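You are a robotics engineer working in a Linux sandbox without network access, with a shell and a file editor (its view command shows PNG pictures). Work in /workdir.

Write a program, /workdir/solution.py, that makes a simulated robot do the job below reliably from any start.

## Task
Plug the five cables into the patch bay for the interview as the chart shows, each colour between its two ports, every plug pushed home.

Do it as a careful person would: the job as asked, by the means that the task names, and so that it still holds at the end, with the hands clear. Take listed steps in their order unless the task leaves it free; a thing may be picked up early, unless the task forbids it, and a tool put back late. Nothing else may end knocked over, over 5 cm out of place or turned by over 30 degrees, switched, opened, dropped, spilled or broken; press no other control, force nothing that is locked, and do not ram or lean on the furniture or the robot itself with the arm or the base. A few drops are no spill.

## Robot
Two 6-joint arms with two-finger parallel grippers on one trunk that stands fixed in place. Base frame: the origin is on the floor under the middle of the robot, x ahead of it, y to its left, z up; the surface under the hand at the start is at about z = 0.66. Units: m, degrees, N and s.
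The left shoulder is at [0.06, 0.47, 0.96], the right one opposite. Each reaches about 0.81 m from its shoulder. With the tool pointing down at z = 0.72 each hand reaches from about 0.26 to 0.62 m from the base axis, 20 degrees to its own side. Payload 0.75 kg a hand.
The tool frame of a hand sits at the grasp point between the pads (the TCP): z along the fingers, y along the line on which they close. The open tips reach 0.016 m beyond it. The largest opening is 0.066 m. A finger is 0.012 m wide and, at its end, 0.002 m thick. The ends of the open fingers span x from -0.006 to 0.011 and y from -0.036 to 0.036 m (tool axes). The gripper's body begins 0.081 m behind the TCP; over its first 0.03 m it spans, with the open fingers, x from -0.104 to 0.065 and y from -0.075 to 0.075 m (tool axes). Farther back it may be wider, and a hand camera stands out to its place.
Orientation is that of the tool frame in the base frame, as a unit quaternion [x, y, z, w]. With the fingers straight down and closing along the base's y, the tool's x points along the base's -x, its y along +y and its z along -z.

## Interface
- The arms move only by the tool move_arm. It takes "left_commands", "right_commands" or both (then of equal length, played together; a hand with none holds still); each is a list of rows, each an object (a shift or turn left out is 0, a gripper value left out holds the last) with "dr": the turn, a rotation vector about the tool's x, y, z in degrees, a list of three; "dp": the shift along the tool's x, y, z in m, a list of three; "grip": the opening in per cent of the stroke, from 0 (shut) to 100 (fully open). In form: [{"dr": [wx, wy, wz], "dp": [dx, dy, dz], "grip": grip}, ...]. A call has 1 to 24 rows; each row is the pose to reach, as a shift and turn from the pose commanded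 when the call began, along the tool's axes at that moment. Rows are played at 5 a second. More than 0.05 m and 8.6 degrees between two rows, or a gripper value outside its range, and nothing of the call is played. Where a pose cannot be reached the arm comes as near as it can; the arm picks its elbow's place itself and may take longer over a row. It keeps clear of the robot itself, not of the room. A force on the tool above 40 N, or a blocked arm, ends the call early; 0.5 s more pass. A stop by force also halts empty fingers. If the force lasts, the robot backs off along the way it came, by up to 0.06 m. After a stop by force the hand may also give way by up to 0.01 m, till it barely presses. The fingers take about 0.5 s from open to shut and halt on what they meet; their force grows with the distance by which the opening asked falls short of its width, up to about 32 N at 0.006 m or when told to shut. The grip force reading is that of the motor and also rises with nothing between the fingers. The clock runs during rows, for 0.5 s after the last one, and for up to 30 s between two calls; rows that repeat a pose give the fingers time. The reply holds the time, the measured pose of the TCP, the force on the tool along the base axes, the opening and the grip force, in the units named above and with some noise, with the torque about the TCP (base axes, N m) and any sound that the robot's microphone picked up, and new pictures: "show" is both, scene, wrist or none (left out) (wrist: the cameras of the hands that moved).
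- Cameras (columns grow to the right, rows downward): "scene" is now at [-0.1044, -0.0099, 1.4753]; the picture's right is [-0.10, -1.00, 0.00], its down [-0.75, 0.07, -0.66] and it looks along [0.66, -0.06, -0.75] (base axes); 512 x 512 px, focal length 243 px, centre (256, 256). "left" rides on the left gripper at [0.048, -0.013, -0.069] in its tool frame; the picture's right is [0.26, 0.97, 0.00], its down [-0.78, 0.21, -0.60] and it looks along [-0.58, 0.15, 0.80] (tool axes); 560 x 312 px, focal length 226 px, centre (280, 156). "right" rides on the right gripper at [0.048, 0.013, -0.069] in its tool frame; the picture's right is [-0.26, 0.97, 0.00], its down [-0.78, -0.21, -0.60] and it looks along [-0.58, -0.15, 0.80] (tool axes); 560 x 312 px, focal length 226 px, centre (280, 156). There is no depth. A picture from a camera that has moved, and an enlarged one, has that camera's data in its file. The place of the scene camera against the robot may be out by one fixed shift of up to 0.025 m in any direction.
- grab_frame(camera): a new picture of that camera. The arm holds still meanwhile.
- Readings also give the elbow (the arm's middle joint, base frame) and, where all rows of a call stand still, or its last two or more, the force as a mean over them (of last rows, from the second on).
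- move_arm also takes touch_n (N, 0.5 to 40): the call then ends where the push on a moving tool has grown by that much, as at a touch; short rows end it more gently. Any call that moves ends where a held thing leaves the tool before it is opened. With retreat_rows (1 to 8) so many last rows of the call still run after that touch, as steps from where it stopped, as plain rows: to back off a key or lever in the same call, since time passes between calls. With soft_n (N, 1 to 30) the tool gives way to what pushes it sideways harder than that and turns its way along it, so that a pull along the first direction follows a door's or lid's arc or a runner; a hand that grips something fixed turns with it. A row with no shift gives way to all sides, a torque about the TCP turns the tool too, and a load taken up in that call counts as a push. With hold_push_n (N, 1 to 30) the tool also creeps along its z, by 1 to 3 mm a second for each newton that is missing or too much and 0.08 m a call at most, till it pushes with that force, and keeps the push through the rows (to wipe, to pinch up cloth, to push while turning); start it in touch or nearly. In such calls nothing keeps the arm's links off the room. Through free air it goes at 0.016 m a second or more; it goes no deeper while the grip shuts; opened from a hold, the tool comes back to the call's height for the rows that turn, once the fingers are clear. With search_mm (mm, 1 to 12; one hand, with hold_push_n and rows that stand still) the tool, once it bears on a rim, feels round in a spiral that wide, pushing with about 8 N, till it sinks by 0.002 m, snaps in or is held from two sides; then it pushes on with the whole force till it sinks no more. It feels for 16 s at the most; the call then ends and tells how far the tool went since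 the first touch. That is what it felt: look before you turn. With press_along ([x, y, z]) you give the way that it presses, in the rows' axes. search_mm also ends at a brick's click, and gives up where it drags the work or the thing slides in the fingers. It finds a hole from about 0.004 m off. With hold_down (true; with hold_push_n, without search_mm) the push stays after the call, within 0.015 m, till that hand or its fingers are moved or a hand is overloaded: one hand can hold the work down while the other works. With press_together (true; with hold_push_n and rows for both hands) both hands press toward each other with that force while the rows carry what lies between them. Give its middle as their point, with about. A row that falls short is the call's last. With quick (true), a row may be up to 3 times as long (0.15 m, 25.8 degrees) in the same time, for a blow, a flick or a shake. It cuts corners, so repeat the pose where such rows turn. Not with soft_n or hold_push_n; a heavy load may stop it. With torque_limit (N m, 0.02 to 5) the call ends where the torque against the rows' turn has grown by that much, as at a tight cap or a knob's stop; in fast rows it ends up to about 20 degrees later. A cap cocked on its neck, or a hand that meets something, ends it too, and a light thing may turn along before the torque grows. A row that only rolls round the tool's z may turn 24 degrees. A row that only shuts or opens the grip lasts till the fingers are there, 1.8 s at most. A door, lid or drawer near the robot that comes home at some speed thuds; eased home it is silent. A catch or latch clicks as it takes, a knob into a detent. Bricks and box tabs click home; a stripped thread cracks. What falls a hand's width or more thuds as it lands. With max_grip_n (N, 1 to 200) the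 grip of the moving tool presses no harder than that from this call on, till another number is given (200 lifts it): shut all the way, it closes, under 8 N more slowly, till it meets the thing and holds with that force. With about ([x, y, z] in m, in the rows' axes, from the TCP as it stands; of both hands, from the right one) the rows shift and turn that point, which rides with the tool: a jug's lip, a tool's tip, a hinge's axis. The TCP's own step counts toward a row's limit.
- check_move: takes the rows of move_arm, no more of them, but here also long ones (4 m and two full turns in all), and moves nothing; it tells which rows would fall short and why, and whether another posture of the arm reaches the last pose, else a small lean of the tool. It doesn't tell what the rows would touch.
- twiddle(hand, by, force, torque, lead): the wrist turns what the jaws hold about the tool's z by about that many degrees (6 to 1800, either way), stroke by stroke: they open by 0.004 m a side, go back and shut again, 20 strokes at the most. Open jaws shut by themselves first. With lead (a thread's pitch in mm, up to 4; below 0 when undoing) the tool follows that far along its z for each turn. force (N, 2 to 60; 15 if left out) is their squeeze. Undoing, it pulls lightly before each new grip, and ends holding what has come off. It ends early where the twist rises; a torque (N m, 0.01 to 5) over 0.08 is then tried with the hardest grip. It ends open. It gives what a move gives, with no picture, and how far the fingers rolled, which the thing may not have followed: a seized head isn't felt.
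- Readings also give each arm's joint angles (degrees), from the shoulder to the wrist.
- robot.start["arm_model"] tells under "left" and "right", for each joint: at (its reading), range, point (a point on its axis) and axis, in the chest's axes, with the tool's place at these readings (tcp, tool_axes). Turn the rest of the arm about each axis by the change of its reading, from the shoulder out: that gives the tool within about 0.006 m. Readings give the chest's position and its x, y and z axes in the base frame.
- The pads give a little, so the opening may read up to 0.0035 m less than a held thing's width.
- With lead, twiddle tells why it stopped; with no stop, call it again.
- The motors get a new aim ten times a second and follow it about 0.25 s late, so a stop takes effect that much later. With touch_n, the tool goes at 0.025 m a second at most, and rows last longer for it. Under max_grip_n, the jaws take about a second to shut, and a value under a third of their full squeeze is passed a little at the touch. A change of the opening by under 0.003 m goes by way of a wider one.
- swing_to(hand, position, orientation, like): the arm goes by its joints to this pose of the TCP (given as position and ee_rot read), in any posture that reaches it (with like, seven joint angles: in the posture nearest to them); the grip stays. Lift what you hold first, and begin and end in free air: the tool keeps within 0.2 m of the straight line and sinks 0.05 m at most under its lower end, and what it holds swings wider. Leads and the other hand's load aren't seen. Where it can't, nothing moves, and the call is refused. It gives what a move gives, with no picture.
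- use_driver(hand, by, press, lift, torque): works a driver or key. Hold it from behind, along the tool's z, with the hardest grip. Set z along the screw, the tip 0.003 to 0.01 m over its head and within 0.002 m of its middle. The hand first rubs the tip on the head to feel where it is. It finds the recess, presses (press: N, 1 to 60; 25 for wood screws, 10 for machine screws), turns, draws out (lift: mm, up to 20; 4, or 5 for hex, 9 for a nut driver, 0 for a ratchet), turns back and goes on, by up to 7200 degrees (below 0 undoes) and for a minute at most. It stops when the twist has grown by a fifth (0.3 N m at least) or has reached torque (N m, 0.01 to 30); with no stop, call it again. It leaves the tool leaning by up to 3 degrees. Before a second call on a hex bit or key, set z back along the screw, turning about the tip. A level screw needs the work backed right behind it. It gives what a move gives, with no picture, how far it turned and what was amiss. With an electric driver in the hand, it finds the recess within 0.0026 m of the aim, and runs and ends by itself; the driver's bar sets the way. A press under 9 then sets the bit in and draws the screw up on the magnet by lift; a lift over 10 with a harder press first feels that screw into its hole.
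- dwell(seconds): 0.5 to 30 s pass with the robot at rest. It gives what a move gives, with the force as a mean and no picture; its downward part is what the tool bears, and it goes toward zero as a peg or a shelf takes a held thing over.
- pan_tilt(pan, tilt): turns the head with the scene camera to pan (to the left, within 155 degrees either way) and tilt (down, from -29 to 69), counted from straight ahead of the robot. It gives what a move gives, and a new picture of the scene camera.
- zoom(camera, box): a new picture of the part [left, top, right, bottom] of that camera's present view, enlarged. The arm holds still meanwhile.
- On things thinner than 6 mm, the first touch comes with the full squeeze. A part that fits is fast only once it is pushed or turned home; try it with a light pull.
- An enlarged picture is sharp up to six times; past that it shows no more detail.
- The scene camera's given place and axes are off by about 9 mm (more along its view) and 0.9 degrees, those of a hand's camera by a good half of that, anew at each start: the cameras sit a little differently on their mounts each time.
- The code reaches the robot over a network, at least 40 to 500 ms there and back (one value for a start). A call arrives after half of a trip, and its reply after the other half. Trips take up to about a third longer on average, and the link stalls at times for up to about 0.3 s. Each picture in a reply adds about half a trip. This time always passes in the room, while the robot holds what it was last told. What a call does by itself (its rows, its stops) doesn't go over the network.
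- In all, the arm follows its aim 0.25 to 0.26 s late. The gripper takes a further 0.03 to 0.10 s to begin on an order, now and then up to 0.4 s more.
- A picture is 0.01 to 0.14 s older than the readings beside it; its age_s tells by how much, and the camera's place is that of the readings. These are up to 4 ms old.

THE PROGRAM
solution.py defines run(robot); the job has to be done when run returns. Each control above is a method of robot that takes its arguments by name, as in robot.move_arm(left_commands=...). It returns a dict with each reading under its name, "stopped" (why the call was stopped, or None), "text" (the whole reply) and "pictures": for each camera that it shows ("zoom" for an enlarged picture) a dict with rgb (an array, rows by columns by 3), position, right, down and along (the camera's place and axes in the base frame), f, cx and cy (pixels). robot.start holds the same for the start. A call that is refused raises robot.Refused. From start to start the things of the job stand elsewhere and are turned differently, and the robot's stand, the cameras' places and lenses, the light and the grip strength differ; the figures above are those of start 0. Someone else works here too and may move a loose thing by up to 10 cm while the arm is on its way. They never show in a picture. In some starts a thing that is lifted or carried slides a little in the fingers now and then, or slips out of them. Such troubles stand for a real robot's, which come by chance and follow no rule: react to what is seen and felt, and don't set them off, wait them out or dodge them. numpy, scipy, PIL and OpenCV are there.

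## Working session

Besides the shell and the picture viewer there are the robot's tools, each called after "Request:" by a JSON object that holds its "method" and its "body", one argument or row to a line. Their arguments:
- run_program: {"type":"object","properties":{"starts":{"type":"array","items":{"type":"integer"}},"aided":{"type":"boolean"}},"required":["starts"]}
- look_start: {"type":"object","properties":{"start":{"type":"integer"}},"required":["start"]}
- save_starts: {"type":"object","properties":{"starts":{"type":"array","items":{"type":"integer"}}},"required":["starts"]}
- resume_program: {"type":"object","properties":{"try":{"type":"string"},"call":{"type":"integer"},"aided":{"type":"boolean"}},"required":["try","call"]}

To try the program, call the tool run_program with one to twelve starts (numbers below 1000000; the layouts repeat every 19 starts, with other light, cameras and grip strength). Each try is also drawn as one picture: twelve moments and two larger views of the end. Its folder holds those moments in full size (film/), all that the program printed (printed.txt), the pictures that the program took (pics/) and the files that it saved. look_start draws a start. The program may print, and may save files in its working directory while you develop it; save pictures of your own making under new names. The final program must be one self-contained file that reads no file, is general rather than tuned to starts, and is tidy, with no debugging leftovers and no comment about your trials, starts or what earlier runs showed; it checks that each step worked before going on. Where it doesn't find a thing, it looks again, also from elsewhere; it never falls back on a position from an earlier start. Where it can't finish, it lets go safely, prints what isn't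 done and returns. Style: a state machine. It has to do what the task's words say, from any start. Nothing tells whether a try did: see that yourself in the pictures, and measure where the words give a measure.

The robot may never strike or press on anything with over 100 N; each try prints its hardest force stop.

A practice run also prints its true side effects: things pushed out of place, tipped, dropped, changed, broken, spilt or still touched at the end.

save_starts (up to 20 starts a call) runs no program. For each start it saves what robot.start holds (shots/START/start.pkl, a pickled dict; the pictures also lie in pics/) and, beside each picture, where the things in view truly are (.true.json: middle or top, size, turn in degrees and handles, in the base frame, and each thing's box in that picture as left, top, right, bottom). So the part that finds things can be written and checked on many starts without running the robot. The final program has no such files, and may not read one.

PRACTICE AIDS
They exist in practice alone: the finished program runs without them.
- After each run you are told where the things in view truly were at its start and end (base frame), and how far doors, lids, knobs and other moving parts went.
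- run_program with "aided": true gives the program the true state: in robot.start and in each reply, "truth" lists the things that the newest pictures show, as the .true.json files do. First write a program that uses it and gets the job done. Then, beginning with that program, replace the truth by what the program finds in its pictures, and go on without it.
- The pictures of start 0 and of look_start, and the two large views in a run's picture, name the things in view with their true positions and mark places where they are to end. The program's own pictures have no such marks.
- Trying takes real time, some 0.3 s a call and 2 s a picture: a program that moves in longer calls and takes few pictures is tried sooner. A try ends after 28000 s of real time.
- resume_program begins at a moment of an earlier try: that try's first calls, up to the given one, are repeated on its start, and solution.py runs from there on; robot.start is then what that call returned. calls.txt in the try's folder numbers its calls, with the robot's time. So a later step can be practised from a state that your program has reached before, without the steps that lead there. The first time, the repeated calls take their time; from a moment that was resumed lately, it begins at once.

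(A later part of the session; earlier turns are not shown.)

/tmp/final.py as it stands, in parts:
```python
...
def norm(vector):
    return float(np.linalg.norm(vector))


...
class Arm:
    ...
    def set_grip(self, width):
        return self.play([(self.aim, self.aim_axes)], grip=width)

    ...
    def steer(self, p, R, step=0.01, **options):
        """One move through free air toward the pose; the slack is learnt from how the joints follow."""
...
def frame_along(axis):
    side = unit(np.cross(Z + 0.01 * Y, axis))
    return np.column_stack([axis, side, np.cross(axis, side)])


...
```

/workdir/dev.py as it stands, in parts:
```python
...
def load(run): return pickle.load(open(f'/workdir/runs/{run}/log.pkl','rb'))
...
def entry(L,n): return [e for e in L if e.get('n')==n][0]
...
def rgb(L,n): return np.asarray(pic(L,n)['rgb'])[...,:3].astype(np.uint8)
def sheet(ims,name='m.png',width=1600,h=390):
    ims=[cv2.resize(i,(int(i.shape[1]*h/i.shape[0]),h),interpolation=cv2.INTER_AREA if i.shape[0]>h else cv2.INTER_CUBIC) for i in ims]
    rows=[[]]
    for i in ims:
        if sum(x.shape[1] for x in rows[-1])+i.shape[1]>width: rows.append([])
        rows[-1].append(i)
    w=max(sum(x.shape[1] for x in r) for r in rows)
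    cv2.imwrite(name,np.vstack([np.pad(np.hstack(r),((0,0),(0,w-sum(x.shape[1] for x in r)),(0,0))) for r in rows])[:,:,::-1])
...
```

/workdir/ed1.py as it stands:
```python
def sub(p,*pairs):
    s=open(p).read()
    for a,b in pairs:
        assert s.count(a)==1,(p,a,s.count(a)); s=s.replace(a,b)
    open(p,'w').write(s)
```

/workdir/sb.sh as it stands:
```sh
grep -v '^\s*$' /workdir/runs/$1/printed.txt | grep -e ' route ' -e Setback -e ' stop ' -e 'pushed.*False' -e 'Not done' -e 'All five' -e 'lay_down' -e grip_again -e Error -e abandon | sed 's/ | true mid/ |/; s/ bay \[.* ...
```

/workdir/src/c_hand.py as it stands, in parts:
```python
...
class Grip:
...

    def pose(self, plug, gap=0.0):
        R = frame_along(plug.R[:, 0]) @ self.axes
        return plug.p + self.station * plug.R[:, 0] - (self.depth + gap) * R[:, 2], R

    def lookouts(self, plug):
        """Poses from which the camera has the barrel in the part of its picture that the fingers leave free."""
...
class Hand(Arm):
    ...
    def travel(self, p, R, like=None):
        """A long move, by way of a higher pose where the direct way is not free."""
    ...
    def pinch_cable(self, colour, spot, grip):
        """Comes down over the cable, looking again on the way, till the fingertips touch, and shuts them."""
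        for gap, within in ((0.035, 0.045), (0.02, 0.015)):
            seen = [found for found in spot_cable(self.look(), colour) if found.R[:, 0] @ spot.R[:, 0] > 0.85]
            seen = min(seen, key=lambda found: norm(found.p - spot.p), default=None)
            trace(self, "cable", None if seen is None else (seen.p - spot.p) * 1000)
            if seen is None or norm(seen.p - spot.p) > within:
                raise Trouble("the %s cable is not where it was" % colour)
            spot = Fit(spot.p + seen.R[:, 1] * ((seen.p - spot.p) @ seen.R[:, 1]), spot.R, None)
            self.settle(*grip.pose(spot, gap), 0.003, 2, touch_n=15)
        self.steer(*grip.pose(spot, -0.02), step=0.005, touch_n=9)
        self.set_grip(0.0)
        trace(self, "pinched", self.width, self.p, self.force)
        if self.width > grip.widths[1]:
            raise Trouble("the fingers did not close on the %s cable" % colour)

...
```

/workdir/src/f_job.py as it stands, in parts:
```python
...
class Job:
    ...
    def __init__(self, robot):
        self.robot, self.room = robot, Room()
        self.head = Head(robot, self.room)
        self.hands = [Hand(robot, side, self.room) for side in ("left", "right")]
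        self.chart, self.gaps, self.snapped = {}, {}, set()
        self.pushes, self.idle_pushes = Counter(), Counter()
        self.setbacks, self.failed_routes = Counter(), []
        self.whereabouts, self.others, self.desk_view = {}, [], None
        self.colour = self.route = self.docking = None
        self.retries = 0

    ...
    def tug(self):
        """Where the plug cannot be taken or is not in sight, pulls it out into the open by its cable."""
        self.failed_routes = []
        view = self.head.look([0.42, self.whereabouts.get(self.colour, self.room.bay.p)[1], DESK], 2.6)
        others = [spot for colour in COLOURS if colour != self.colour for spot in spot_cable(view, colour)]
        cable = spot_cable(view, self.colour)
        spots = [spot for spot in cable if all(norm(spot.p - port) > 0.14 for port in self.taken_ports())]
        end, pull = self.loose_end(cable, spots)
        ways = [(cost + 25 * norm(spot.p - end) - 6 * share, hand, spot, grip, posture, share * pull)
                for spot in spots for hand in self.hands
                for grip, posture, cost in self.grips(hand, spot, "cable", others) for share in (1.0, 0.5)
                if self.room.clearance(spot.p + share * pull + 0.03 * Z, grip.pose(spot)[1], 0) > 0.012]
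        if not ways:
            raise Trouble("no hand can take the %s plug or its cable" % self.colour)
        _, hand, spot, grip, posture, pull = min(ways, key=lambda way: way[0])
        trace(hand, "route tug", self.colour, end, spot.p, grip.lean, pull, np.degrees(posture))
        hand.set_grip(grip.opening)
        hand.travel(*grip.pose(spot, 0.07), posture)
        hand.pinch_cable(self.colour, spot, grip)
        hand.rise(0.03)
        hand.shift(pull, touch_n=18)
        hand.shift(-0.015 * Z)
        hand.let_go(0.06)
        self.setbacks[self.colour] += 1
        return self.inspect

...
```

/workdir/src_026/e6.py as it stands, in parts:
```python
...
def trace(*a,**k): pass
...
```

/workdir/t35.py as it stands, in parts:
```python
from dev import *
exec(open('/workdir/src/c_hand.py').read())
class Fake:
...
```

```bash
cd /workdir && grep -v '^\s*$' runs/027_start132/printed.txt | awk '{n=substr($2,2)+0} n>=456 && n<=490 || /Setback in hand/' | cut -c1-170 | head -50; cat src/a_arm.py | sed -n '/^class Arm/,$p'
```

```text
642 #457 l travel 0 [0.400 0.470 0.940] [0.0 1.0 112.3 -0.0 66.6 -0.0]
644 #458 l route red 7 pin 12 36 - -1.248 [0.219 0.130 0.672] [-0.833 0.553 -0.031] [52.5 49.1 90.5 -158.6 -72.0 2.1]
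644 #458 - === pick 
649 #459 l travel 1 [0.322 0.093 0.790] [47.6 56.6 57.9 -162.1 -97.0 6.9]
655 #462 l spot [[9.8 -12.9 -2.4]] [2.351]
655 #462 l travel 0 [0.237 0.125 0.719] [52.4 51.6 85.4 -158.8 -74.5 3.2]
656 #464 l sight [-10.9 2.5 -3.0] [-0.123 -0.206 -0.317] 80.55 0.8085 1 | true-seen [-4.9 -0.5 2.3]
658 #465 l settle [-0.6 1.0 -2.0] [0.076 -0.132 -0.147]
659 #466 l settle [-0.1 -1.2 -0.9] [-0.163 0.078 0.060]
659 #467 l sight [-0.741 -0.431 0.636] [0.209 0.330 0.214] 80.66 0.8321 1 | true-seen [-4.2 -0.2 1.6]
662 #468 l settle [-0.231 -0.133 0.116] [-0.115 0.103 -0.003]
662 #469 l sight [-0.926 0.029 0.011] [0.077 0.135 0.384] 81.19 0.8543 1 | true-seen [-3.2 -0.2 1.5]
663 #470 l settle [2.4 -0.6 1.6] [-0.159 -0.289 -0.022]
664 #471 l settle [2.5 -0.5 1.6] [-0.191 -0.149 0.115]
665 #472 l gripped 0.0047 [1.4 -1.4 2.9] [-0.7 0.7 2.1]
666 #473 l stop out of reach
666 #474 l held [26.0 0.0 -4.7] 36 [-0.043 0.068 -0.060] 0 75.45 0.845 1 | true-seen [-3.3 0.2 0.7]
666 #474 - === hand_over 
666 #474 l travel 1 [0.394 0.051 0.862] [50.0 36.0 121.7 -4.4 -59.8 85.7]
666 #474 l refused [55.6 54.2 91.9 -155.7 -65.5 1.4] [52.8 29.6 85.0 -9.2 59.7 57.0] it found no way there; nothing moved 
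668 #475 l refused [54.0 44.1 88.4 -84.8 -3.3 31.4] [52.8 29.6 85.0 -9.2 59.7 57.0] it found no way there; nothing moved 
668 #475 l refused [54.0 44.1 88.4 -84.8 -3.3 31.4] [53.4 36.8 86.7 -47.0 28.2 44.2] it found no way there; nothing moved 
668 #475 l travel 3 [0.394 0.051 0.862] [50.0 36.0 121.7 -4.4 -59.8 85.7]
668 #475 l refused [54.0 44.1 88.4 -84.8 -3.3 31.4] [60.1 39.7 101.8 -153.9 -68.6 6.1] it found no way there; nothing moved 
668 #475 l refused [54.0 44.1 88.4 -84.8 -3.3 31.4] [57.0 41.9 95.1 -119.4 -35.9 18.7] it found no way there; nothing moved 
673 #478 l stop out of reach
Setback in hand_over: the left arm was stopped on its way
674 #479 - === recover 
676 #481 l held [25.3 -0.2 -5.6] 35.93 [1.3 0.5 1.7] 0 74.61 0.7603 0.975 | true-seen [-2.9 0.6 0.4]
676 #481 - === hand_over 
676 #481 l travel 1 [0.393 0.051 0.862] [51.4 36.3 121.8 -0.2 -60.6 83.4]
676 #481 l refused [56.7 30.5 101.8 -141.1 -58.1 13.4] [55.3 34.9 75.6 -9.1 64.0 58.8] it found no way there; nothing moved 
676 #481 l refused [56.7 30.5 101.8 -141.1 -58.1 13.4] [56.0 32.7 88.7 -75.1 3.0 36.1] it found no way there; nothing moved 
680 #483 l refused [56.4 31.8 96.3 -107.7 -27.5 24.2] [56.0 32.7 88.7 -75.1 3.0 36.1] it found no way there; nothing moved 
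Setback in hand_over: the left arm finds no free way
680 #483 - === recover 
680 #484 l held [25.0 0.2 -3.7] 38.04 [-0.9 -0.4 -1.2] 0 69.94 0.647 0.9997 | true-seen [0.9 5.0 -0.2]
680 #484 - === hand_over 
680 #484 l travel 0 [0.392 0.052 0.862] [50.5 35.9 122.0 -3.1 -60.1 85.0]
688 #487 l held [25.1 0.4 -3.4] 36.55 [0.295 -0.420 0.394] 0 63.59 0.7706 1 | true-seen [1.2 6.5 2.5]
690 #488 r travel 0 [0.320 0.001 0.959] [69.4 19.6 91.0 -34.4 43.8 95.9]
692 #490 - offered [3.8 12.5 10.0] [-0.0 2.0 0.8] 83.05 1
692 #490 - offered [50.7 -115.3 -132.8] [-1.4 -4.6 -11.5] 82.49 1
692 #490 r travel 0 [0.341 0.034 0.913] [68.3 29.4 84.9 -36.4 39.1 96.0]
class Arm:
    """One arm: its readings, the pose that it was last told, and its moves."""

    STIFFNESS = np.array([70.0, 150, 150, 35, 70, 8])
    # Friction and sag: how far a joint's command has to lead, either way, before the joint follows.
    SLACK = np.radians([[-0.12, -2.0, -0.82, -0.22, -0.24, -0.12], [0.12, -0.28, 0.08, 0.18, 0.2, 0.12]])

    def __init__(self, robot, side):
        self.robot, self.side = robot, side
        self.sign = 1 if side == "left" else -1
        self.kin = Kinematics(robot.start, side)
        self.learnt, self.heard_snap, self.aim_known = np.zeros((2, 6)), False, True
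        self.read(robot.start)
        self.aim, self.aim_axes = self.p.copy(), self.R.copy()

    def read(self, reply):
        self.reply = reply  # trace(
        self.p = np.array(reply[self.side + "_position"])
        self.R = Rotation.from_quat(reply[self.side + "_ee_rot"]).as_matrix()
        self.q = np.radians(reply[self.side + "_joint angles"])[Kinematics.JOINTS]
        self.force = np.array(reply[self.side + "_ft_force"])  # trace(
        self.width = reply[self.side + "_grip_width"]
        self.heard_snap |= "snap" in str(reply.get("heard"))

    def take_reply(self, reply, p, R):
        """Notes where a call left the arm; tells whether it ran to its end."""
        self.read(reply)
        whole = not reply["stopped"] and "out of reach" not in reply["text"]
        self.aim, self.aim_axes = (p, R) if whole else (self.p.copy(), self.R.copy())
        self.aim_known &= whole
        trace(self, "stop", reply["stopped"] or "out of reach") if not whole else None
        if "left the tool" in (reply["stopped"] or ""):
            raise Trouble("the plug slipped out of the fingers")
        return whole

    def play(self, poses, grip=None, **options):
        """Sends the poses as rows."""
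        for first in range(0, len(poses), 24):
            part = poses[first:first + 24]
            rows = [{"dp": (self.aim_axes.T @ (p - self.aim)).tolist(),
                     "dr": np.degrees(rotvec(self.aim_axes.T @ R)).tolist()} for p, R in part]
            if grip is not None:
                rows[0]["grip"] = float(np.clip(100 * grip / 0.066, 0, 100))
            if not self.take_reply(self.robot.move_arm(**{self.side + "_commands": rows}, **options), *part[-1]):
                return False
        return True

    def steps_to(self, p, R, step):
        twist = rotvec(R @ self.aim_axes.T)
        count = int(max(1, np.ceil(norm(p - self.aim) / step), np.ceil(np.degrees(norm(twist)) / 5)))
        return [(self.aim + (p - self.aim) * k / count, rotmat(twist * k / count) @ self.aim_axes)
                for k in range(1, count + 1)]

    def shift(self, offset, step=0.02, **options):
        return self.play(self.steps_to(self.aim + offset, self.aim_axes, step), **options)

    def set_grip(self, width):
        return self.play([(self.aim, self.aim_axes)], grip=width)

    def rise(self, height):
        """Lifts the hand with the wrist as it is, which keeps a nearly straight wrist from spinning."""
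        q, poses = self.q.copy(), []
        p0, R0, _ = self.kin.forward(q)
        count = int(np.ceil(height / 0.012))
        for _ in range(count):
            q[:3] += np.linalg.lstsq(self.kin.forward(q)[2][:3, :3], Z * height / count, rcond=0.05)[0]
            p, R, _ = self.kin.forward(q)
            poses.append((self.aim + p - p0, R @ R0.T @ self.aim_axes))
        return self.play(poses)

    def postures(self, p, R, flip_cost=0.0):
        """The postures for the pose, the handiest first."""
        cost = lambda q: np.abs(q - self.q)[3:].sum() + 1.5 * abs(q[3]) + flip_cost * (q[4] * self.q[4] < 0)
        return sorted(self.kin.postures(p, R), key=cost)

    def swing(self, p, R, q):
        """Goes by the joints to the pose, in the posture q."""
        reply = self.robot.swing_to(hand=self.side, position=p.tolist(), like=np.degrees(np.insert(q, 2, 0)).tolist(),
                                    orientation=Rotation.from_matrix(R).as_quat().tolist())
        self.learnt[:], self.aim_known = 0, True
        return self.take_reply(reply, p, R)

    def can_glide(self, q):
        """Whether the wrist stays bent all the way to that posture."""
        return q[4] * self.q[4] > 0 and min(abs(q[4]), abs(self.q[4])) > np.radians(11)

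    def glide(self, p, R, q):
        """Goes to the pose in rows along which all joints turn evenly.

        Rows count from the commanded pose, which a stop leaves in doubt; a swing on the spot sets it anew.
        """
        poses = self.kin.way(self.q, q, 20)
        length = max(max(norm(b[0] - a[0]) / 0.028, np.degrees(norm(rotvec(b[1] @ a[1].T))) / 6)
                     for a, b in zip(poses, poses[1:]))
        count = int(np.ceil(max(20 * length, np.degrees(np.abs(q - self.q).max()) / 8, 2)))
        self.learnt[:] = 0
        whole = self.play(self.kin.way(self.q, q, count)[1:-1] + [(p, R)])
        if whole and not self.aim_known:
            with suppress(self.robot.Refused):
                return self.swing(p, R, q)
        return whole

    def posed(self, change):
        """The reading that a change of the joints would bring, and the Jacobian there."""
        (p0, R0, _), (p, R, J) = self.kin.forward(self.q), self.kin.forward(self.q + change)
        return self.p + p - p0, R @ R0.T @ self.R, J

    def joints_to(self, p, R):
        """The small change of the joints that takes the tool from its reading to the pose."""
        scale, change = np.array([10, 10, 10, 1, 1, 1]), np.zeros(6)
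        for _ in range(3):
            here, axes, J = self.posed(change)
            J, error = scale[:, None] * J, scale * np.r_[p - here, rotvec(R @ axes.T)]
            change += np.linalg.solve(J.T @ J + 3e-4 * np.eye(6), J.T @ error - 3e-4 * change)
        return change

    def slack(self):
        """The joints' slack; that of the shoulder grows with the reach."""
        reach = norm((self.p - self.kin.points[0])[:2])
        return self.SLACK * [1, reach / 0.5, 1, 1, 1, 1] + self.learnt

    def command_for(self, p, R, push=np.zeros(3), trim=0.0):
        """The command that takes up each joint's slack and brings the reading to the pose, or pushes that hard."""
        wanted, lead = self.joints_to(p, R), self.joints_to(self.aim, self.aim_axes)
        give = self.kin.forward(self.q)[2][:3].T @ push / self.STIFFNESS + trim
        there, axes, _ = self.posed(np.clip(lead - give + 12 * wanted, *self.slack()) + give)
        return p + there - self.p, axes @ self.R.T @ R

    def steer(self, p, R, step=0.01, **options):
        """One move through free air toward the pose; the slack is learnt from how the joints follow."""
        before = self.q
        if not self.play(self.steps_to(*self.command_for(p, R), step), **options):
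            return False
        lead, moved = self.joints_to(self.aim, self.aim_axes), self.q - before
        beyond, ways = lead - self.slack(), np.array([[-1], [1]])
        told = (ways * moved > np.radians(0.25)) | (ways * beyond > 0)
        self.learnt = np.clip(self.learnt + 0.3 * told * beyond, -0.01, 0.01)
        return True

    def settle(self, p, R, within, tries=3, **options):
        """Steers till the reading is that near to the pose."""
        for _ in range(tries):
            if not self.steer(p, R, **options):
                return False
            trace(self, "settle", (self.p - p) * 1000, np.degrees(rotvec(self.R @ R.T)))
            if norm(self.p - p) < within and norm(rotvec(self.R @ R.T)) < 12 * within:
                break
        return True
```

```bash
cd /workdir && cp -r src src_027 && python - <<'E'
from ed1 import sub
sub('src/c_hand.py',
('''    def pose(self, plug, gap=0.0):
        R = frame_along(plug.R[:, 0]) @ self.axes
        return plug.p + self.station * plug.R[:, 0] - (self.depth + gap) * R[:, 2], R
''','''    def pose(self, plug, gap=0.0):
        """The hand's pose, that far before the grip; it comes in from over the barrel, which the camera has to see."""
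        R = frame_along(plug.R[:, 0]) @ self.axes
        return plug.p + self.station * (1 - 8 * gap) * plug.R[:, 0] - (self.depth + gap) * R[:, 2], R
'''),
('''        """Comes down over the cable, looking again on the way, till the fingertips touch, and shuts them."""
        for gap, within in ((0.035, 0.045), (0.02, 0.015)):
''','''        """Comes down over the cable, looking again on the way, till the fingertips touch, and shuts them.

        They shut in two steps, so that a finger that has landed on a tray's rim comes off it and sinks further.
        """
        for gap in (0.035, 0.02):
'''),
('norm(seen.p - spot.p) > within:','norm(seen.p - spot.p) > 0.045:'),
('''        self.steer(*grip.pose(spot, -0.02), step=0.005, touch_n=9)
        self.set_grip(0.0)
        trace(self, "pinched", self.width, self.p, self.force)
''','''        for opening in (0.008, 0.0):
            self.steer(*grip.pose(spot, -0.02), step=0.005, touch_n=9)
            self.set_grip(opening)
            trace(self, "pinched", self.width, self.p, self.force)
'''))
sub('src/f_job.py',
('self.setbacks, self.failed_routes = Counter(), []','self.setbacks, self.failed_routes, self.tugged = Counter(), [], []'),
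('''        ways = [(cost + 25 * norm(spot.p - end) - 6 * share, hand, spot, grip, posture, share * pull)
''','''        demerit = lambda spot: 25 * norm(spot.p - end) + 4 * sum(norm(spot.p - place) < 0.03 for place in self.tugged)
        ways = [(cost + demerit(spot) - 6 * share, hand, spot, grip, posture, share * pull)
'''),
('''        hand.set_grip(grip.opening)
        hand.travel(*grip.pose(spot, 0.07), posture)
''','''        self.tugged.append(spot.p)
        hand.set_grip(grip.opening)
        hand.travel(*grip.pose(spot, 0.07), posture)
'''))
E
grep -n 'pose(' src/*.py | grep -v 'def ' | cut -c1-170; sh build.sh; python final.py /tmp/final_check.py
```

```text
src/b_see.py:259:    pixels = view.project(prior.p + steps[:, None, :3] + points @ axes.transpose(0, 2, 1))
src/c_hand.py:33:            R = self.pose(plug)[1] @ turn(Y, upright)
src/c_hand.py:182:        p, R = grip.pose(guess, 0.11)
src/c_hand.py:195:            self.settle(*grip.pose(plug, gap), 0.002 if gap else 0.0015, 2, touch_n=18)
src/c_hand.py:196:        if (grip.pose(plug)[0] - self.p) @ self.R[:, 2] > shortfall:
src/c_hand.py:199:        trace(self, "gripped", self.width, self.force, (grip.pose(plug)[0] - self.p) @ self.R * 1000)
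src/c_hand.py:217:            self.settle(*grip.pose(spot, gap), 0.003, 2, touch_n=15)
src/c_hand.py:219:            self.steer(*grip.pose(spot, -0.02), step=0.005, touch_n=9)
src/d_port.py:108:        hand.travel(*self.pose(np.array([-0.03, 0, 0.05])), hand.q)
src/d_port.py:116:            hand.settle(*self.pose(tip), 0.002, 2, step=0.012)
src/d_port.py:119:                hand.settle(*self.pose(-0.011 * X), 0.004, 2, step=0.004)
src/d_port.py:130:                hand.steer(*self.pose(-0.0045 * X), step=0.004)
src/d_port.py:146:            command = hand.command_for(*self.pose(X * max(depth + 0.003, 0.001)), force * self.ways[:, 0])
src/d_port.py:158:        p, R = self.pose(self.depth() * X)
src/f_job.py:218:            p, R = grip.pose(plug)
src/f_job.py:219:            room = min(self.room.clearance(*grip.pose(plug, gap), grip.opening) for gap in (0, 0.025, 0.05))
src/f_job.py:225:                above = hand.kin.inverse(*grip.pose(plug, 0.05), q)
src/f_job.py:289:        hand.travel(*route.grip.pose(plug, 0.05), route.posture)
src/f_job.py:319:                if self.room.clearance(spot.p + share * pull + 0.03 * Z, grip.pose(spot)[1], 0) > 0.012]
src/f_job.py:326:        hand.travel(*grip.pose(spot, 0.07), posture)
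src/f_job.py:356:        taker.travel(*grip.pose(plug, 0.05), taker.q)
src/f_job.py:371:            room = self.room.clearance(*Grip("pin", 0, 5, True).pose(Fit(spot + 0.02 * X, np.eye(3), None)), 0.04)
src/f_job.py:438:            hand.travel(*grip.pose(Fit(docking.seen_at(centre), docking.seen_axes, None), gap), hand.q)
undefined set()
never used set()
attrs never read set()
1793 lines
```

Request:
{"method": "run_program", "body": {
  "starts": [132,136,137,138],
  "aided": true
}}

```text
start 132: the program ran to its end; ended at 921 s after 709 calls; force stops 0; side effects: none; picture: runs/028_start132/film.png
truly, at the start (base frame, m): red patch cable middle [0.407, 0.354, 0.667]; red jack plug middle [0.553, 0.371, 0.671], turned -91.0 degrees; red jack plug middle [0.553, 0.331, 0.671], turned -91.0 degrees; blue patch cable middle [0.405, 0.276, 0.667]; blue jack plug middle [0.552, 0.293, 0.671], turned -91.0 degrees; blue jack plug middle [0.551, 0.253, 0.671], turned -91.0 degrees; yellow patch cable middle [0.403, 0.199, 0.667]; yellow jack plug middle [0.55, 0.215, 0.671], turned -91.0 degrees; yellow jack plug middle [0.549, 0.175, 0.671], turned -91.0 degrees; green patch cable middle [0.342, -0.454, 0.667]; green jack plug middle [0.485, -0.416, 0.671], turned -83.0 degrees; green jack plug middle [0.49, -0.456, 0.671], turned -83.0 degrees; purple patch cable middle [0.352, -0.531, 0.667]; purple jack plug middle [0.494, -0.493, 0.671], turned -83.0 degrees; purple jack plug middle [0.499, -0.533, 0.671], turned -83.0 degrees; patch bay middle [0.515, -0.11, 0.704], turned -90.0 degrees
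truly, at the end (base frame, m): red patch cable middle [0.312, -0.092, 0.688]; red jack plug middle [0.45, -0.075, 0.705], turned -96.0 degrees; red jack plug middle [0.442, -0.146, 0.705], turned -133.0 degrees; blue patch cable middle [0.315, -0.077, 0.679]; blue jack plug middle [0.454, -0.039, 0.705], turned -96.0 degrees; blue jack plug middle [0.446, -0.11, 0.705], turned -96.0 degrees; yellow patch cable middle [0.346, -0.1, 0.682]; yellow jack plug middle [0.458, -0.003, 0.705], turned -96.0 degrees; yellow jack plug middle [0.434, -0.218, 0.705], turned -105.0 degrees; green patch cable middle [0.342, -0.062, 0.687]; green jack plug middle [0.462, 0.033, 0.705], turned -65.0 degrees; green jack plug middle [0.438, -0.182, 0.705], turned -96.0 degrees; purple patch cable middle [0.366, -0.082, 0.697]; purple jack plug middle [0.466, 0.068, 0.705], turned -96.0 degrees; purple jack plug middle [0.43, -0.253, 0.705], turned -97.0 degrees; narrow cable tray middle [0.385, -0.487, 0.666], turned -83.0 degrees

start 136: the program ran to its end; ended at 1191 s after 692 calls; force stops 2, the hardest at 40 N; side effects: none; picture: runs/028_start136/film.png
truly, at the start (base frame, m): red patch cable middle [0.347, 0.366, 0.667]; red jack plug middle [0.488, 0.41, 0.671], turned -81.0 degrees; red jack plug middle [0.495, 0.37, 0.671], turned -81.0 degrees; blue patch cable middle [0.36, 0.289, 0.667]; blue jack plug middle [0.501, 0.333, 0.671], turned -81.0 degrees; blue jack plug middle [0.508, 0.293, 0.671], turned -81.0 degrees; yellow patch cable middle [0.373, 0.212, 0.667]; yellow jack plug middle [0.514, 0.256, 0.671], turned -81.0 degrees; yellow jack plug middle [0.52, 0.216, 0.671], turned -81.0 degrees; green patch cable middle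 [0.456, -0.476, 0.667]; green jack plug middle [0.598, -0.434, 0.671], turned -81.0 degrees; green jack plug middle [0.604, -0.474, 0.671], turned -81.0 degrees; purple patch cable middle [0.468, -0.553, 0.667]; purple jack plug middle [0.609, -0.511, 0.671], turned -81.0 degrees; purple jack plug middle [0.615, -0.551, 0.671], turned -81.0 degrees; wide cable tray middle [0.396, 0.295, 0.666], turned -81.0 degrees
truly, at the end (base frame, m): red patch cable middle [0.347, -0.115, 0.689]; red jack plug middle [0.484, -0.087, 0.705], turned 97.0 degrees; red jack plug middle [0.483, -0.159, 0.705], turned 89.0 degrees; blue patch cable middle [0.35, -0.091, 0.68]; blue jack plug middle [0.485, -0.051, 0.705], turned 97.0 degrees; blue jack plug middle [0.484, -0.123, 0.705], turned 89.0 degrees; yellow patch cable middle [0.385, -0.124, 0.679]; yellow jack plug middle [0.486, -0.015, 0.705], turned -91.0 degrees; yellow jack plug middle [0.482, -0.231, 0.705], turned -96.0 degrees; green patch cable middle [0.366, -0.086, 0.689]; green jack plug middle [0.486, 0.021, 0.705], turned -91.0 degrees; green jack plug middle [0.482, -0.195, 0.705], turned -91.0 degrees; purple patch cable middle [0.398, -0.103, 0.697]; purple jack plug middle [0.487, 0.057, 0.705], turned -90.0 degrees; purple jack plug middle [0.481, -0.267, 0.705], turned -92.0 degrees; narrow cable tray middle [0.498, -0.509, 0.666], turned -81.0 degrees

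start 137: the program ran to its end; ended at 887 s after 650 calls; force stops 0; side effects: none; picture: runs/028_start137/film.png
truly, at the start (base frame, m): red patch cable middle [0.364, 0.375, 0.667]; red jack plug middle [0.506, 0.414, 0.671], turned -83.0 degrees; red jack plug middle [0.511, 0.374, 0.671], turned -83.0 degrees; blue patch cable middle [0.374, 0.298, 0.667]; blue jack plug middle [0.516, 0.336, 0.671], turned -83.0 degrees; blue jack plug middle [0.521, 0.297, 0.671], turned -83.0 degrees; yellow patch cable middle [0.384, 0.22, 0.667]; yellow jack plug middle [0.526, 0.259, 0.671], turned -83.0 degrees; yellow jack plug middle [0.531, 0.219, 0.671], turned -83.0 degrees; green patch cable middle [0.359, -0.431, 0.667]; green jack plug middle [0.505, -0.412, 0.671], turned -90.0 degrees; green jack plug middle [0.505, -0.452, 0.671], turned -90.0 degrees; purple patch cable middle [0.358, -0.509, 0.667]; purple jack plug middle [0.505, -0.49, 0.671], turned -90.0 degrees; purple jack plug middle [0.504, -0.53, 0.671], turned -90.0 degrees; patch bay middle [0.565, -0.11, 0.704], turned -90.0 degrees
truly, at the end (base frame, m): red patch cable middle [0.364, -0.079, 0.688]; red jack plug middle [0.493, -0.08, 0.705], turned 136.0 degrees; red jack plug middle [0.488, -0.152, 0.705], turned -106.0 degrees; blue patch cable middle [0.366, -0.072, 0.689]; blue jack plug middle [0.496, -0.044, 0.705], turned 107.0 degrees; blue jack plug middle [0.49, -0.116, 0.705], turned 86.0 degrees; yellow patch cable middle [0.39, -0.107, 0.678]; yellow jack plug middle [0.498, -0.009, 0.705], turned -94.0 degrees; yellow jack plug middle [0.482, -0.224, 0.705], turned -97.0 degrees; green patch cable middle [0.373, -0.076, 0.688]; green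 jack plug middle [0.501, 0.027, 0.705], turned -89.0 degrees; green jack plug middle [0.485, -0.188, 0.705], turned -95.0 degrees; purple patch cable middle [0.408, -0.09, 0.7]; purple jack plug middle [0.504, 0.063, 0.705], turned -94.0 degrees; purple jack plug middle [0.48, -0.259, 0.705], turned -95.0 degrees; narrow cable tray middle [0.396, -0.47, 0.666], turned -90.0 degrees

start 138: the program ran to its end; ended at 958 s after 622 calls; force stops 0; side effects: none; picture: runs/028_start138/film.png
truly, at the start (base frame, m): red patch cable middle [0.354, 0.398, 0.667]; red jack plug middle [0.502, 0.396, 0.671], turned -99.0 degrees; red jack plug middle [0.496, 0.357, 0.671], turned -99.0 degrees; blue patch cable middle [0.342, 0.321, 0.667]; blue jack plug middle [0.49, 0.319, 0.671], turned -99.0 degrees; blue jack plug middle [0.484, 0.28, 0.671], turned -99.0 degrees; yellow patch cable middle [0.331, 0.244, 0.667]; yellow jack plug middle [0.478, 0.242, 0.671], turned -99.0 degrees; yellow jack plug middle [0.472, 0.202, 0.671], turned -99.0 degrees; green patch cable middle [0.364, -0.447, 0.667]; green jack plug middle [0.511, -0.441, 0.671], turned -95.0 degrees; green jack plug middle [0.508, -0.481, 0.671], turned -95.0 degrees; purple patch cable middle [0.357, -0.525, 0.667]; purple jack plug middle [0.504, -0.519, 0.671], turned -95.0 degrees; purple jack plug middle [0.5, -0.559, 0.671], turned -95.0 degrees; patch bay middle [0.515, -0.11, 0.704], turned -90.0 degrees
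truly, at the end (base frame, m): red patch cable middle [0.31, -0.133, 0.698]; red jack plug middle [0.436, -0.084, 0.705], turned -93.0 degrees; red jack plug middle [0.433, -0.156, 0.705], turned 88.0 degrees; blue patch cable middle [0.3, -0.091, 0.681]; blue jack plug middle [0.438, -0.048, 0.705], turned -92.0 degrees; blue jack plug middle [0.435, -0.12, 0.705], turned -92.0 degrees; yellow patch cable middle [0.337, -0.119, 0.682]; yellow jack plug middle [0.439, -0.012, 0.705], turned -92.0 degrees; yellow jack plug middle [0.43, -0.228, 0.705], turned -111.0 degrees; green patch cable middle [0.374, -0.121, 0.7]; green jack plug middle [0.441, 0.024, 0.705], turned -92.0 degrees; green jack plug middle [0.432, -0.192, 0.705], turned -93.0 degrees; purple patch cable middle [0.379, -0.128, 0.707]; purple jack plug middle [0.442, 0.06, 0.705], turned -92.0 degrees; purple jack plug middle [0.429, -0.264, 0.705], turned -93.0 degrees; narrow cable tray middle [0.397, -0.49, 0.666], turned -95.0 degrees
```

```bash
cd /workdir; for s in 132 136 137 138; do echo == $s; sh sb.sh 028_start$s 150 | grep -e Setback -e stop -e tug -e 'All five' -e 'Not done' -e lay_down -e False; grep pinched runs/028_start$s/printed.txt | cut -c1-80; done
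```

```text
== 132
Setback in pick: the yellow plug is not where it was
Setback in pick: the yellow plug is not where it was
Setback in pick: the yellow plug is not where it was
167 #125 l tug yellow [0.545 0.168 0.668] [0.402 0.142 0.668] 5 [-0.110 0.040 0.000] [45.8 42.9 92.5 -5.5 41.3 57.4]
182 #132 l stop the force on the tool changed by as much as was asked; the commanded pose now li
185 #134 l stop the force on the tool changed by as much as was asked; the commanded pose now li
460 #353 l stop the force on the tool changed by as much as was asked; the commanded pose now li
683 #520 r stop the force on the tool changed by as much as was asked; the commanded pose now l
All five cables are plugged in as the chart shows.
183 #133 l pinched 0.008 [0.400 0.140 0.689] [0.000 0.700 -0.300]
186 #135 l pinched 0.0025 [0.405 0.139 0.677] [-0.9 0.7 5.0]
== 136
387 #222 l stop the force on the tool passed its limit at 40 N (the readings are from after the 
Setback in pick: the fingers did not close on the blue plug
654 #377 l stop the force on the tool passed its limit at 40 N (the readings are from after the 
Setback in pick: the fingers did not close on the red plug
888 #512 r stop out of reach
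All five cables are plugged in as the chart shows.
== 137
638 #469 r stop the force on the tool changed by as much as was asked; the commanded pose now l
All five cables are plugged in as the chart shows.
== 138
All five cables are plugged in as the chart shows.
```

```bash
cd /workdir && grep -v '^\s*$' runs/028_start136/printed.txt | awk '{n=substr($2,2)+0} (n>=205 && n<=240) || (n>=362 && n<=379)' | grep -v === | cut -c1-190 | head -70; cat t44.py
```

```text
362 #207 r travel 0 [0.400 -0.470 0.940] [-0.0 1.0 112.4 -0.0 66.6 -0.1]
365 #209 - scene bay [0.495 -0.101 0.704] [-0.122 0.522 -0.207] 0.8951 207.7
365 #209 - gap 3 yellow [0.938 0.445 0.017] 80.06 1
365 #209 - gap 9 yellow [0.759 -0.174 0.022] 78.19 1
365 #209 - gap 4 blue [0.999 -0.068 -0.006] 83.6 1
365 #210 l route blue 6 pin 0 5 - -12.51 [0.513 0.260 0.667] [0.614 0.789 -0.037] [24.0 49.1 79.7 -3.5 50.3 78.3]
372 #211 l travel 0 [0.495 0.239 0.825] [29.1 36.4 81.8 -3.2 61.1 82.7]
374 #213 l spot [[-8.1 9.8 2.3]] [2.496]
374 #213 l travel 0 [0.516 0.283 0.727] [23.6 47.0 83.5 -4.1 48.2 75.8]
377 #215 l sight [-0.8 -6.8 -0.1] [0.550 -0.451 0.753] 54.67 0.8246 1 | true-seen [-1.1 -10.9 3.3]
380 #216 l settle [0.427 -0.124 -0.428] [0.133 -0.224 0.041]
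380 #217 l sight [0.8 -1.9 2.9] [-0.3 0.2 -1.3] 57.4 0.8048 1 | true-seen [-1.8 -9.0 0.6]
382 #218 l settle [-0.6 -0.4 -1.0] [0.011 0.196 -0.034]
382 #219 l sight [-0.4 -1.2 -0.5] [0.090 -0.050 0.630] 54.7 0.9196 1 | true-seen [-1.4 -7.8 1.0]
385 #220 l settle [0.9 -0.2 1.4] [-0.021 -0.071 -0.145]
386 #221 l settle [1.6 -0.6 1.2] [0.026 -0.175 -0.146]
387 #222 l stop stopped in row 1 (left hand): the force on the tool passed its limit at 40 N (the readings are from after the 
387 #222 l gripped 0.011 [-0.5 1.2 0.6] [0.8 -0.0 1.2]
395 #227 l travel 0 [0.400 0.470 0.940] [0.0 1.0 112.4 0.0 66.6 -0.0]
397 #229 - scene bay [0.495 -0.101 0.705] [-0.112 0.501 -0.203] 0.9184 215.7
397 #229 - gap 3 yellow [0.972 0.466 0.019] 78.67 1
397 #229 - gap 9 yellow [0.806 -0.232 0.024] 77.71 1
397 #229 - gap 4 blue [0.933 -0.085 0.012] 83.61 1
397 #230 l route blue 6 pin 0 -8 - -11.8 [0.512 0.260 0.668] [0.629 0.776 -0.036] [17.9 52.1 73.6 11.3 58.1 62.5]
404 #231 l travel 0 [0.517 0.267 0.829] [20.2 39.6 75.5 10.4 68.2 66.9]
406 #233 l spot [[-12.5 6.1 1.5]] [2.424]
406 #233 l travel 0 [0.523 0.293 0.724] [15.1 53.0 73.3 16.7 61.8 54.4]
409 #235 l sight [1.0 -6.5 -1.4] [1.4 -0.5 6.3] 53.4 0.781 1 | true-seen [2.6 -6.8 3.9]
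412 #236 l settle [-1.2 1.2 -0.3] [0.289 0.042 -0.110]
412 #237 l sight [2.2 0.0 3.0] [-0.4 0.2 -1.8] 52.76 0.8067 1 | true-seen [0.5 -6.9 1.2]
414 #238 l settle [-0.466 0.035 0.119] [0.038 -0.097 -0.150]
414 #239 l sight [0.249 -0.641 0.125] [0.082 -0.056 0.223] 46.91 0.8476 1 | true-seen [0.2 -6.2 1.0]
416 #240 l settle [1.3 -0.0 1.7] [0.045 0.006 0.152]
628 #362 r travel 0 [0.400 -0.470 0.940] [-0.0 1.0 112.4 -0.0 66.6 -0.1]
631 #364 - scene bay [0.495 -0.101 0.705] [-0.110 0.499 -0.207] 0.8917 215.3
631 #364 - gap 3 yellow [0.989 0.414 -0.001] 80.09 1
631 #364 - gap 9 yellow [0.823 -0.210 0.003] 79.6 1
631 #364 - gap 4 blue [0.809 0.048 0.010] 81.69 1
631 #364 - gap 6 blue [0.892 0.001 0.000] 80.42 1
631 #364 - gap 5 red [0.857 -0.027 -0.013] 80.9 1
631 #365 l route red 7 pin 0 5 - -12.66 [0.467 0.282 0.668] [0.495 0.868 -0.038] [23.9 41.6 95.5 -4.0 42.4 87.1]
638 #366 l travel 0 [0.453 0.258 0.827] [29.6 28.8 95.3 -3.4 55.7 91.7]
641 #368 l spot [[-7.1 11.4 0.6]] [2.52]
641 #368 l travel 0 [0.468 0.307 0.727] [23.4 40.0 98.7 -5.7 40.6 86.3]
643 #370 l sight [-1.8 -8.4 1.9] [0.2 -0.3 -2.9] 55.27 0.8081 1 | true-seen [0.6 -10.7 2.1]
646 #371 l settle [0.646 -0.017 0.126] [0.001 0.061 0.256]
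646 #372 l sight [0.1 -2.0 -0.0] [0.3 -0.0 2.6] 50.09 0.7981 1 | true-seen [0.4 -8.6 1.7]
649 #373 l settle [0.166 0.489 0.423] [0.123 -0.156 0.153]
649 #374 l sight [1.000 -0.119 0.222] [-0.1 0.0 -1.1] 47.57 0.746 1 | true-seen [-0.6 -8.5 1.6]
651 #375 l settle [0.0 -2.5 2.3] [-0.071 -0.316 -0.799]
652 #376 l settle [-0.1 -2.3 2.3] [-0.345 -0.079 -0.286]
654 #377 l stop stopped in row 1 (left hand): the force on the tool passed its limit at 40 N (the readings are from after the 
654 #377 l gripped 0.0134 [1.0 0.1 1.8] [-1.2 1.9 2.2]
from dev import *
L=load(sys.argv[1]); side=sys.argv[2]
for n in range(int(sys.argv[3]),int(sys.argv[4])+1):
    e=entry(L,n); r=e['r']
    if side+'_position' not in r: print(n,e['call']); continue
    a=e['args']; 
    print(n,e['call'],len(a.get(side+'_commands',[])),'t',r['t'],np.array(r[side+'_position']),np.array(r[side+'_joint angles'])[[0,1,3,4,5,6]],r[side+'_ft_force'],r[side+'_grip_width'],(r['stopped'] or '')[:60], np.round(a['like'],0) if 'like' in a else '')
```

```bash
cd /workdir && python t44.py 028_start136 left 218 223 | cut -c1-220; python t44.py 028_start136 left 373 378 | cut -c1-220; python - <<'E'
from dev import *
L=load('028_start136')
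print(entry(L,222)['r']['text'][:900])
print(entry(L,222)['args'])
sheet([rgb(L,n) for n in (215,217,219,372,374,239)],h=290)
E
```

```text
218 move_arm 2 t 382.5 [0.5244 0.2841 0.6851] [22.8 53.8 79.3 -3.4 46.  74.4] [-3.4, 2.2, 2.5] 0.018  
219 zoom
220 move_arm 1 t 384.8 [0.5269 0.2846 0.6804] [22.9 54.6 78.7 -4.4 45.4 75. ] [-5.8, 3.0, 4.2] 0.0185  
221 move_arm 1 t 386.0 [0.5276 0.2842 0.6802] [22.9 54.6 78.6 -4.5 45.3 75. ] [0.5, 0.3, 8.3] 0.0183  
222 move_arm 1 t 387.3 [0.5265 0.2854 0.6802] [22.9 54.5 79.  -4.7 45.2 75.4] [-0.5, 1.2, 0.6] 0.011 stopped in row 1 (left hand): the force on the tool passed i 
223 move_arm 1 t 388.7 [0.5266 0.2852 0.6805] [22.9 54.5 78.9 -4.6 45.3 75.3] [-1.7, 0.2, 0.0] 0.0183  
373 move_arm 2 t 648.9 [0.4744 0.3093 0.6858] [22.8 46.5 96.1 -6.  36.5 85.7] [-1.4, 0.9, 2.1] 0.018  
374 zoom
375 move_arm 1 t 651.2 [0.4765 0.3083 0.6802] [22.3 47.6 95.2 -3.9 36.3 82.8] [-8.3, 2.6, 10.5] 0.0189  
376 move_arm 1 t 652.5 [0.4764 0.3085 0.6802] [22.1 47.6 95.1 -3.4 36.5 82.6] [-6.9, 1.6, 9.7] 0.0187  
377 move_arm 1 t 654.0 [0.4774 0.3087 0.6801] [22.  47.7 94.8 -3.1 36.7 82.5] [1.0, 0.1, 1.8] 0.0134 stopped in row 1 (left hand): the force on the tool passed i 
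378 move_arm 1 t 655.4 [0.4774 0.3088 0.6803] [22.  47.7 94.7 -3.4 36.9 83. ] [1.7, 0.9, 0.7] 0.0176  
t: 387.3
left_position: [0.5265, 0.2854, 0.6802]
left_ee_rot: [-0.417, 0.908, 0.01, 0.031]
left_ft_force: [-0.5, 1.2, 0.6]
left_mean force: [-0.98, 0.12, 10.24]
left_torque: [-0.05, -0.11, 0.03]
left_grip_width: 0.011
left_gripper_force: 0.1
left_joint angles: [22.9, 54.5, 0.0, 79.0, -4.7, 45.2, 75.4]
left_elbow: [0.3171, 0.361, 1.086]
right_position: [0.3981, -0.4701, 0.9325]
right_ee_rot: [-0.001, 1.0, -0.001, -0.01]
right_ft_force: [-0.4, 0.6, -0.6]
right_mean force: [1.51, 0.16, -1.05]
right_torque: [0.07, 0.05, 0.01]
right_grip_width: 0.0238
right_gripper_force: 0.0
right_joint angles: [0.0, 1.9, 0.0, 112.8, -0.1, 66.4, -0.1]
right_elbow: [0.13, -0.4698, 1.258]
left joints allow a turn about the tool's z of: [250.0, -100.0]
chest position: [-0.0, 0.0001, 0.9599]
chest axes: [[1.0, 0.0, 0.0], [0.0, 1.0, 0.0], [0.0, 0.0, 1.0]]
head pan, tilt: [-5.5, 48.2]
stops so far: 1, the hardest 
{'left_commands': [{'dp': [0.0, 0.0, 0.0], 'dr': [0.0, 0.0, 0.0], 'grip': 0.0}]}
```

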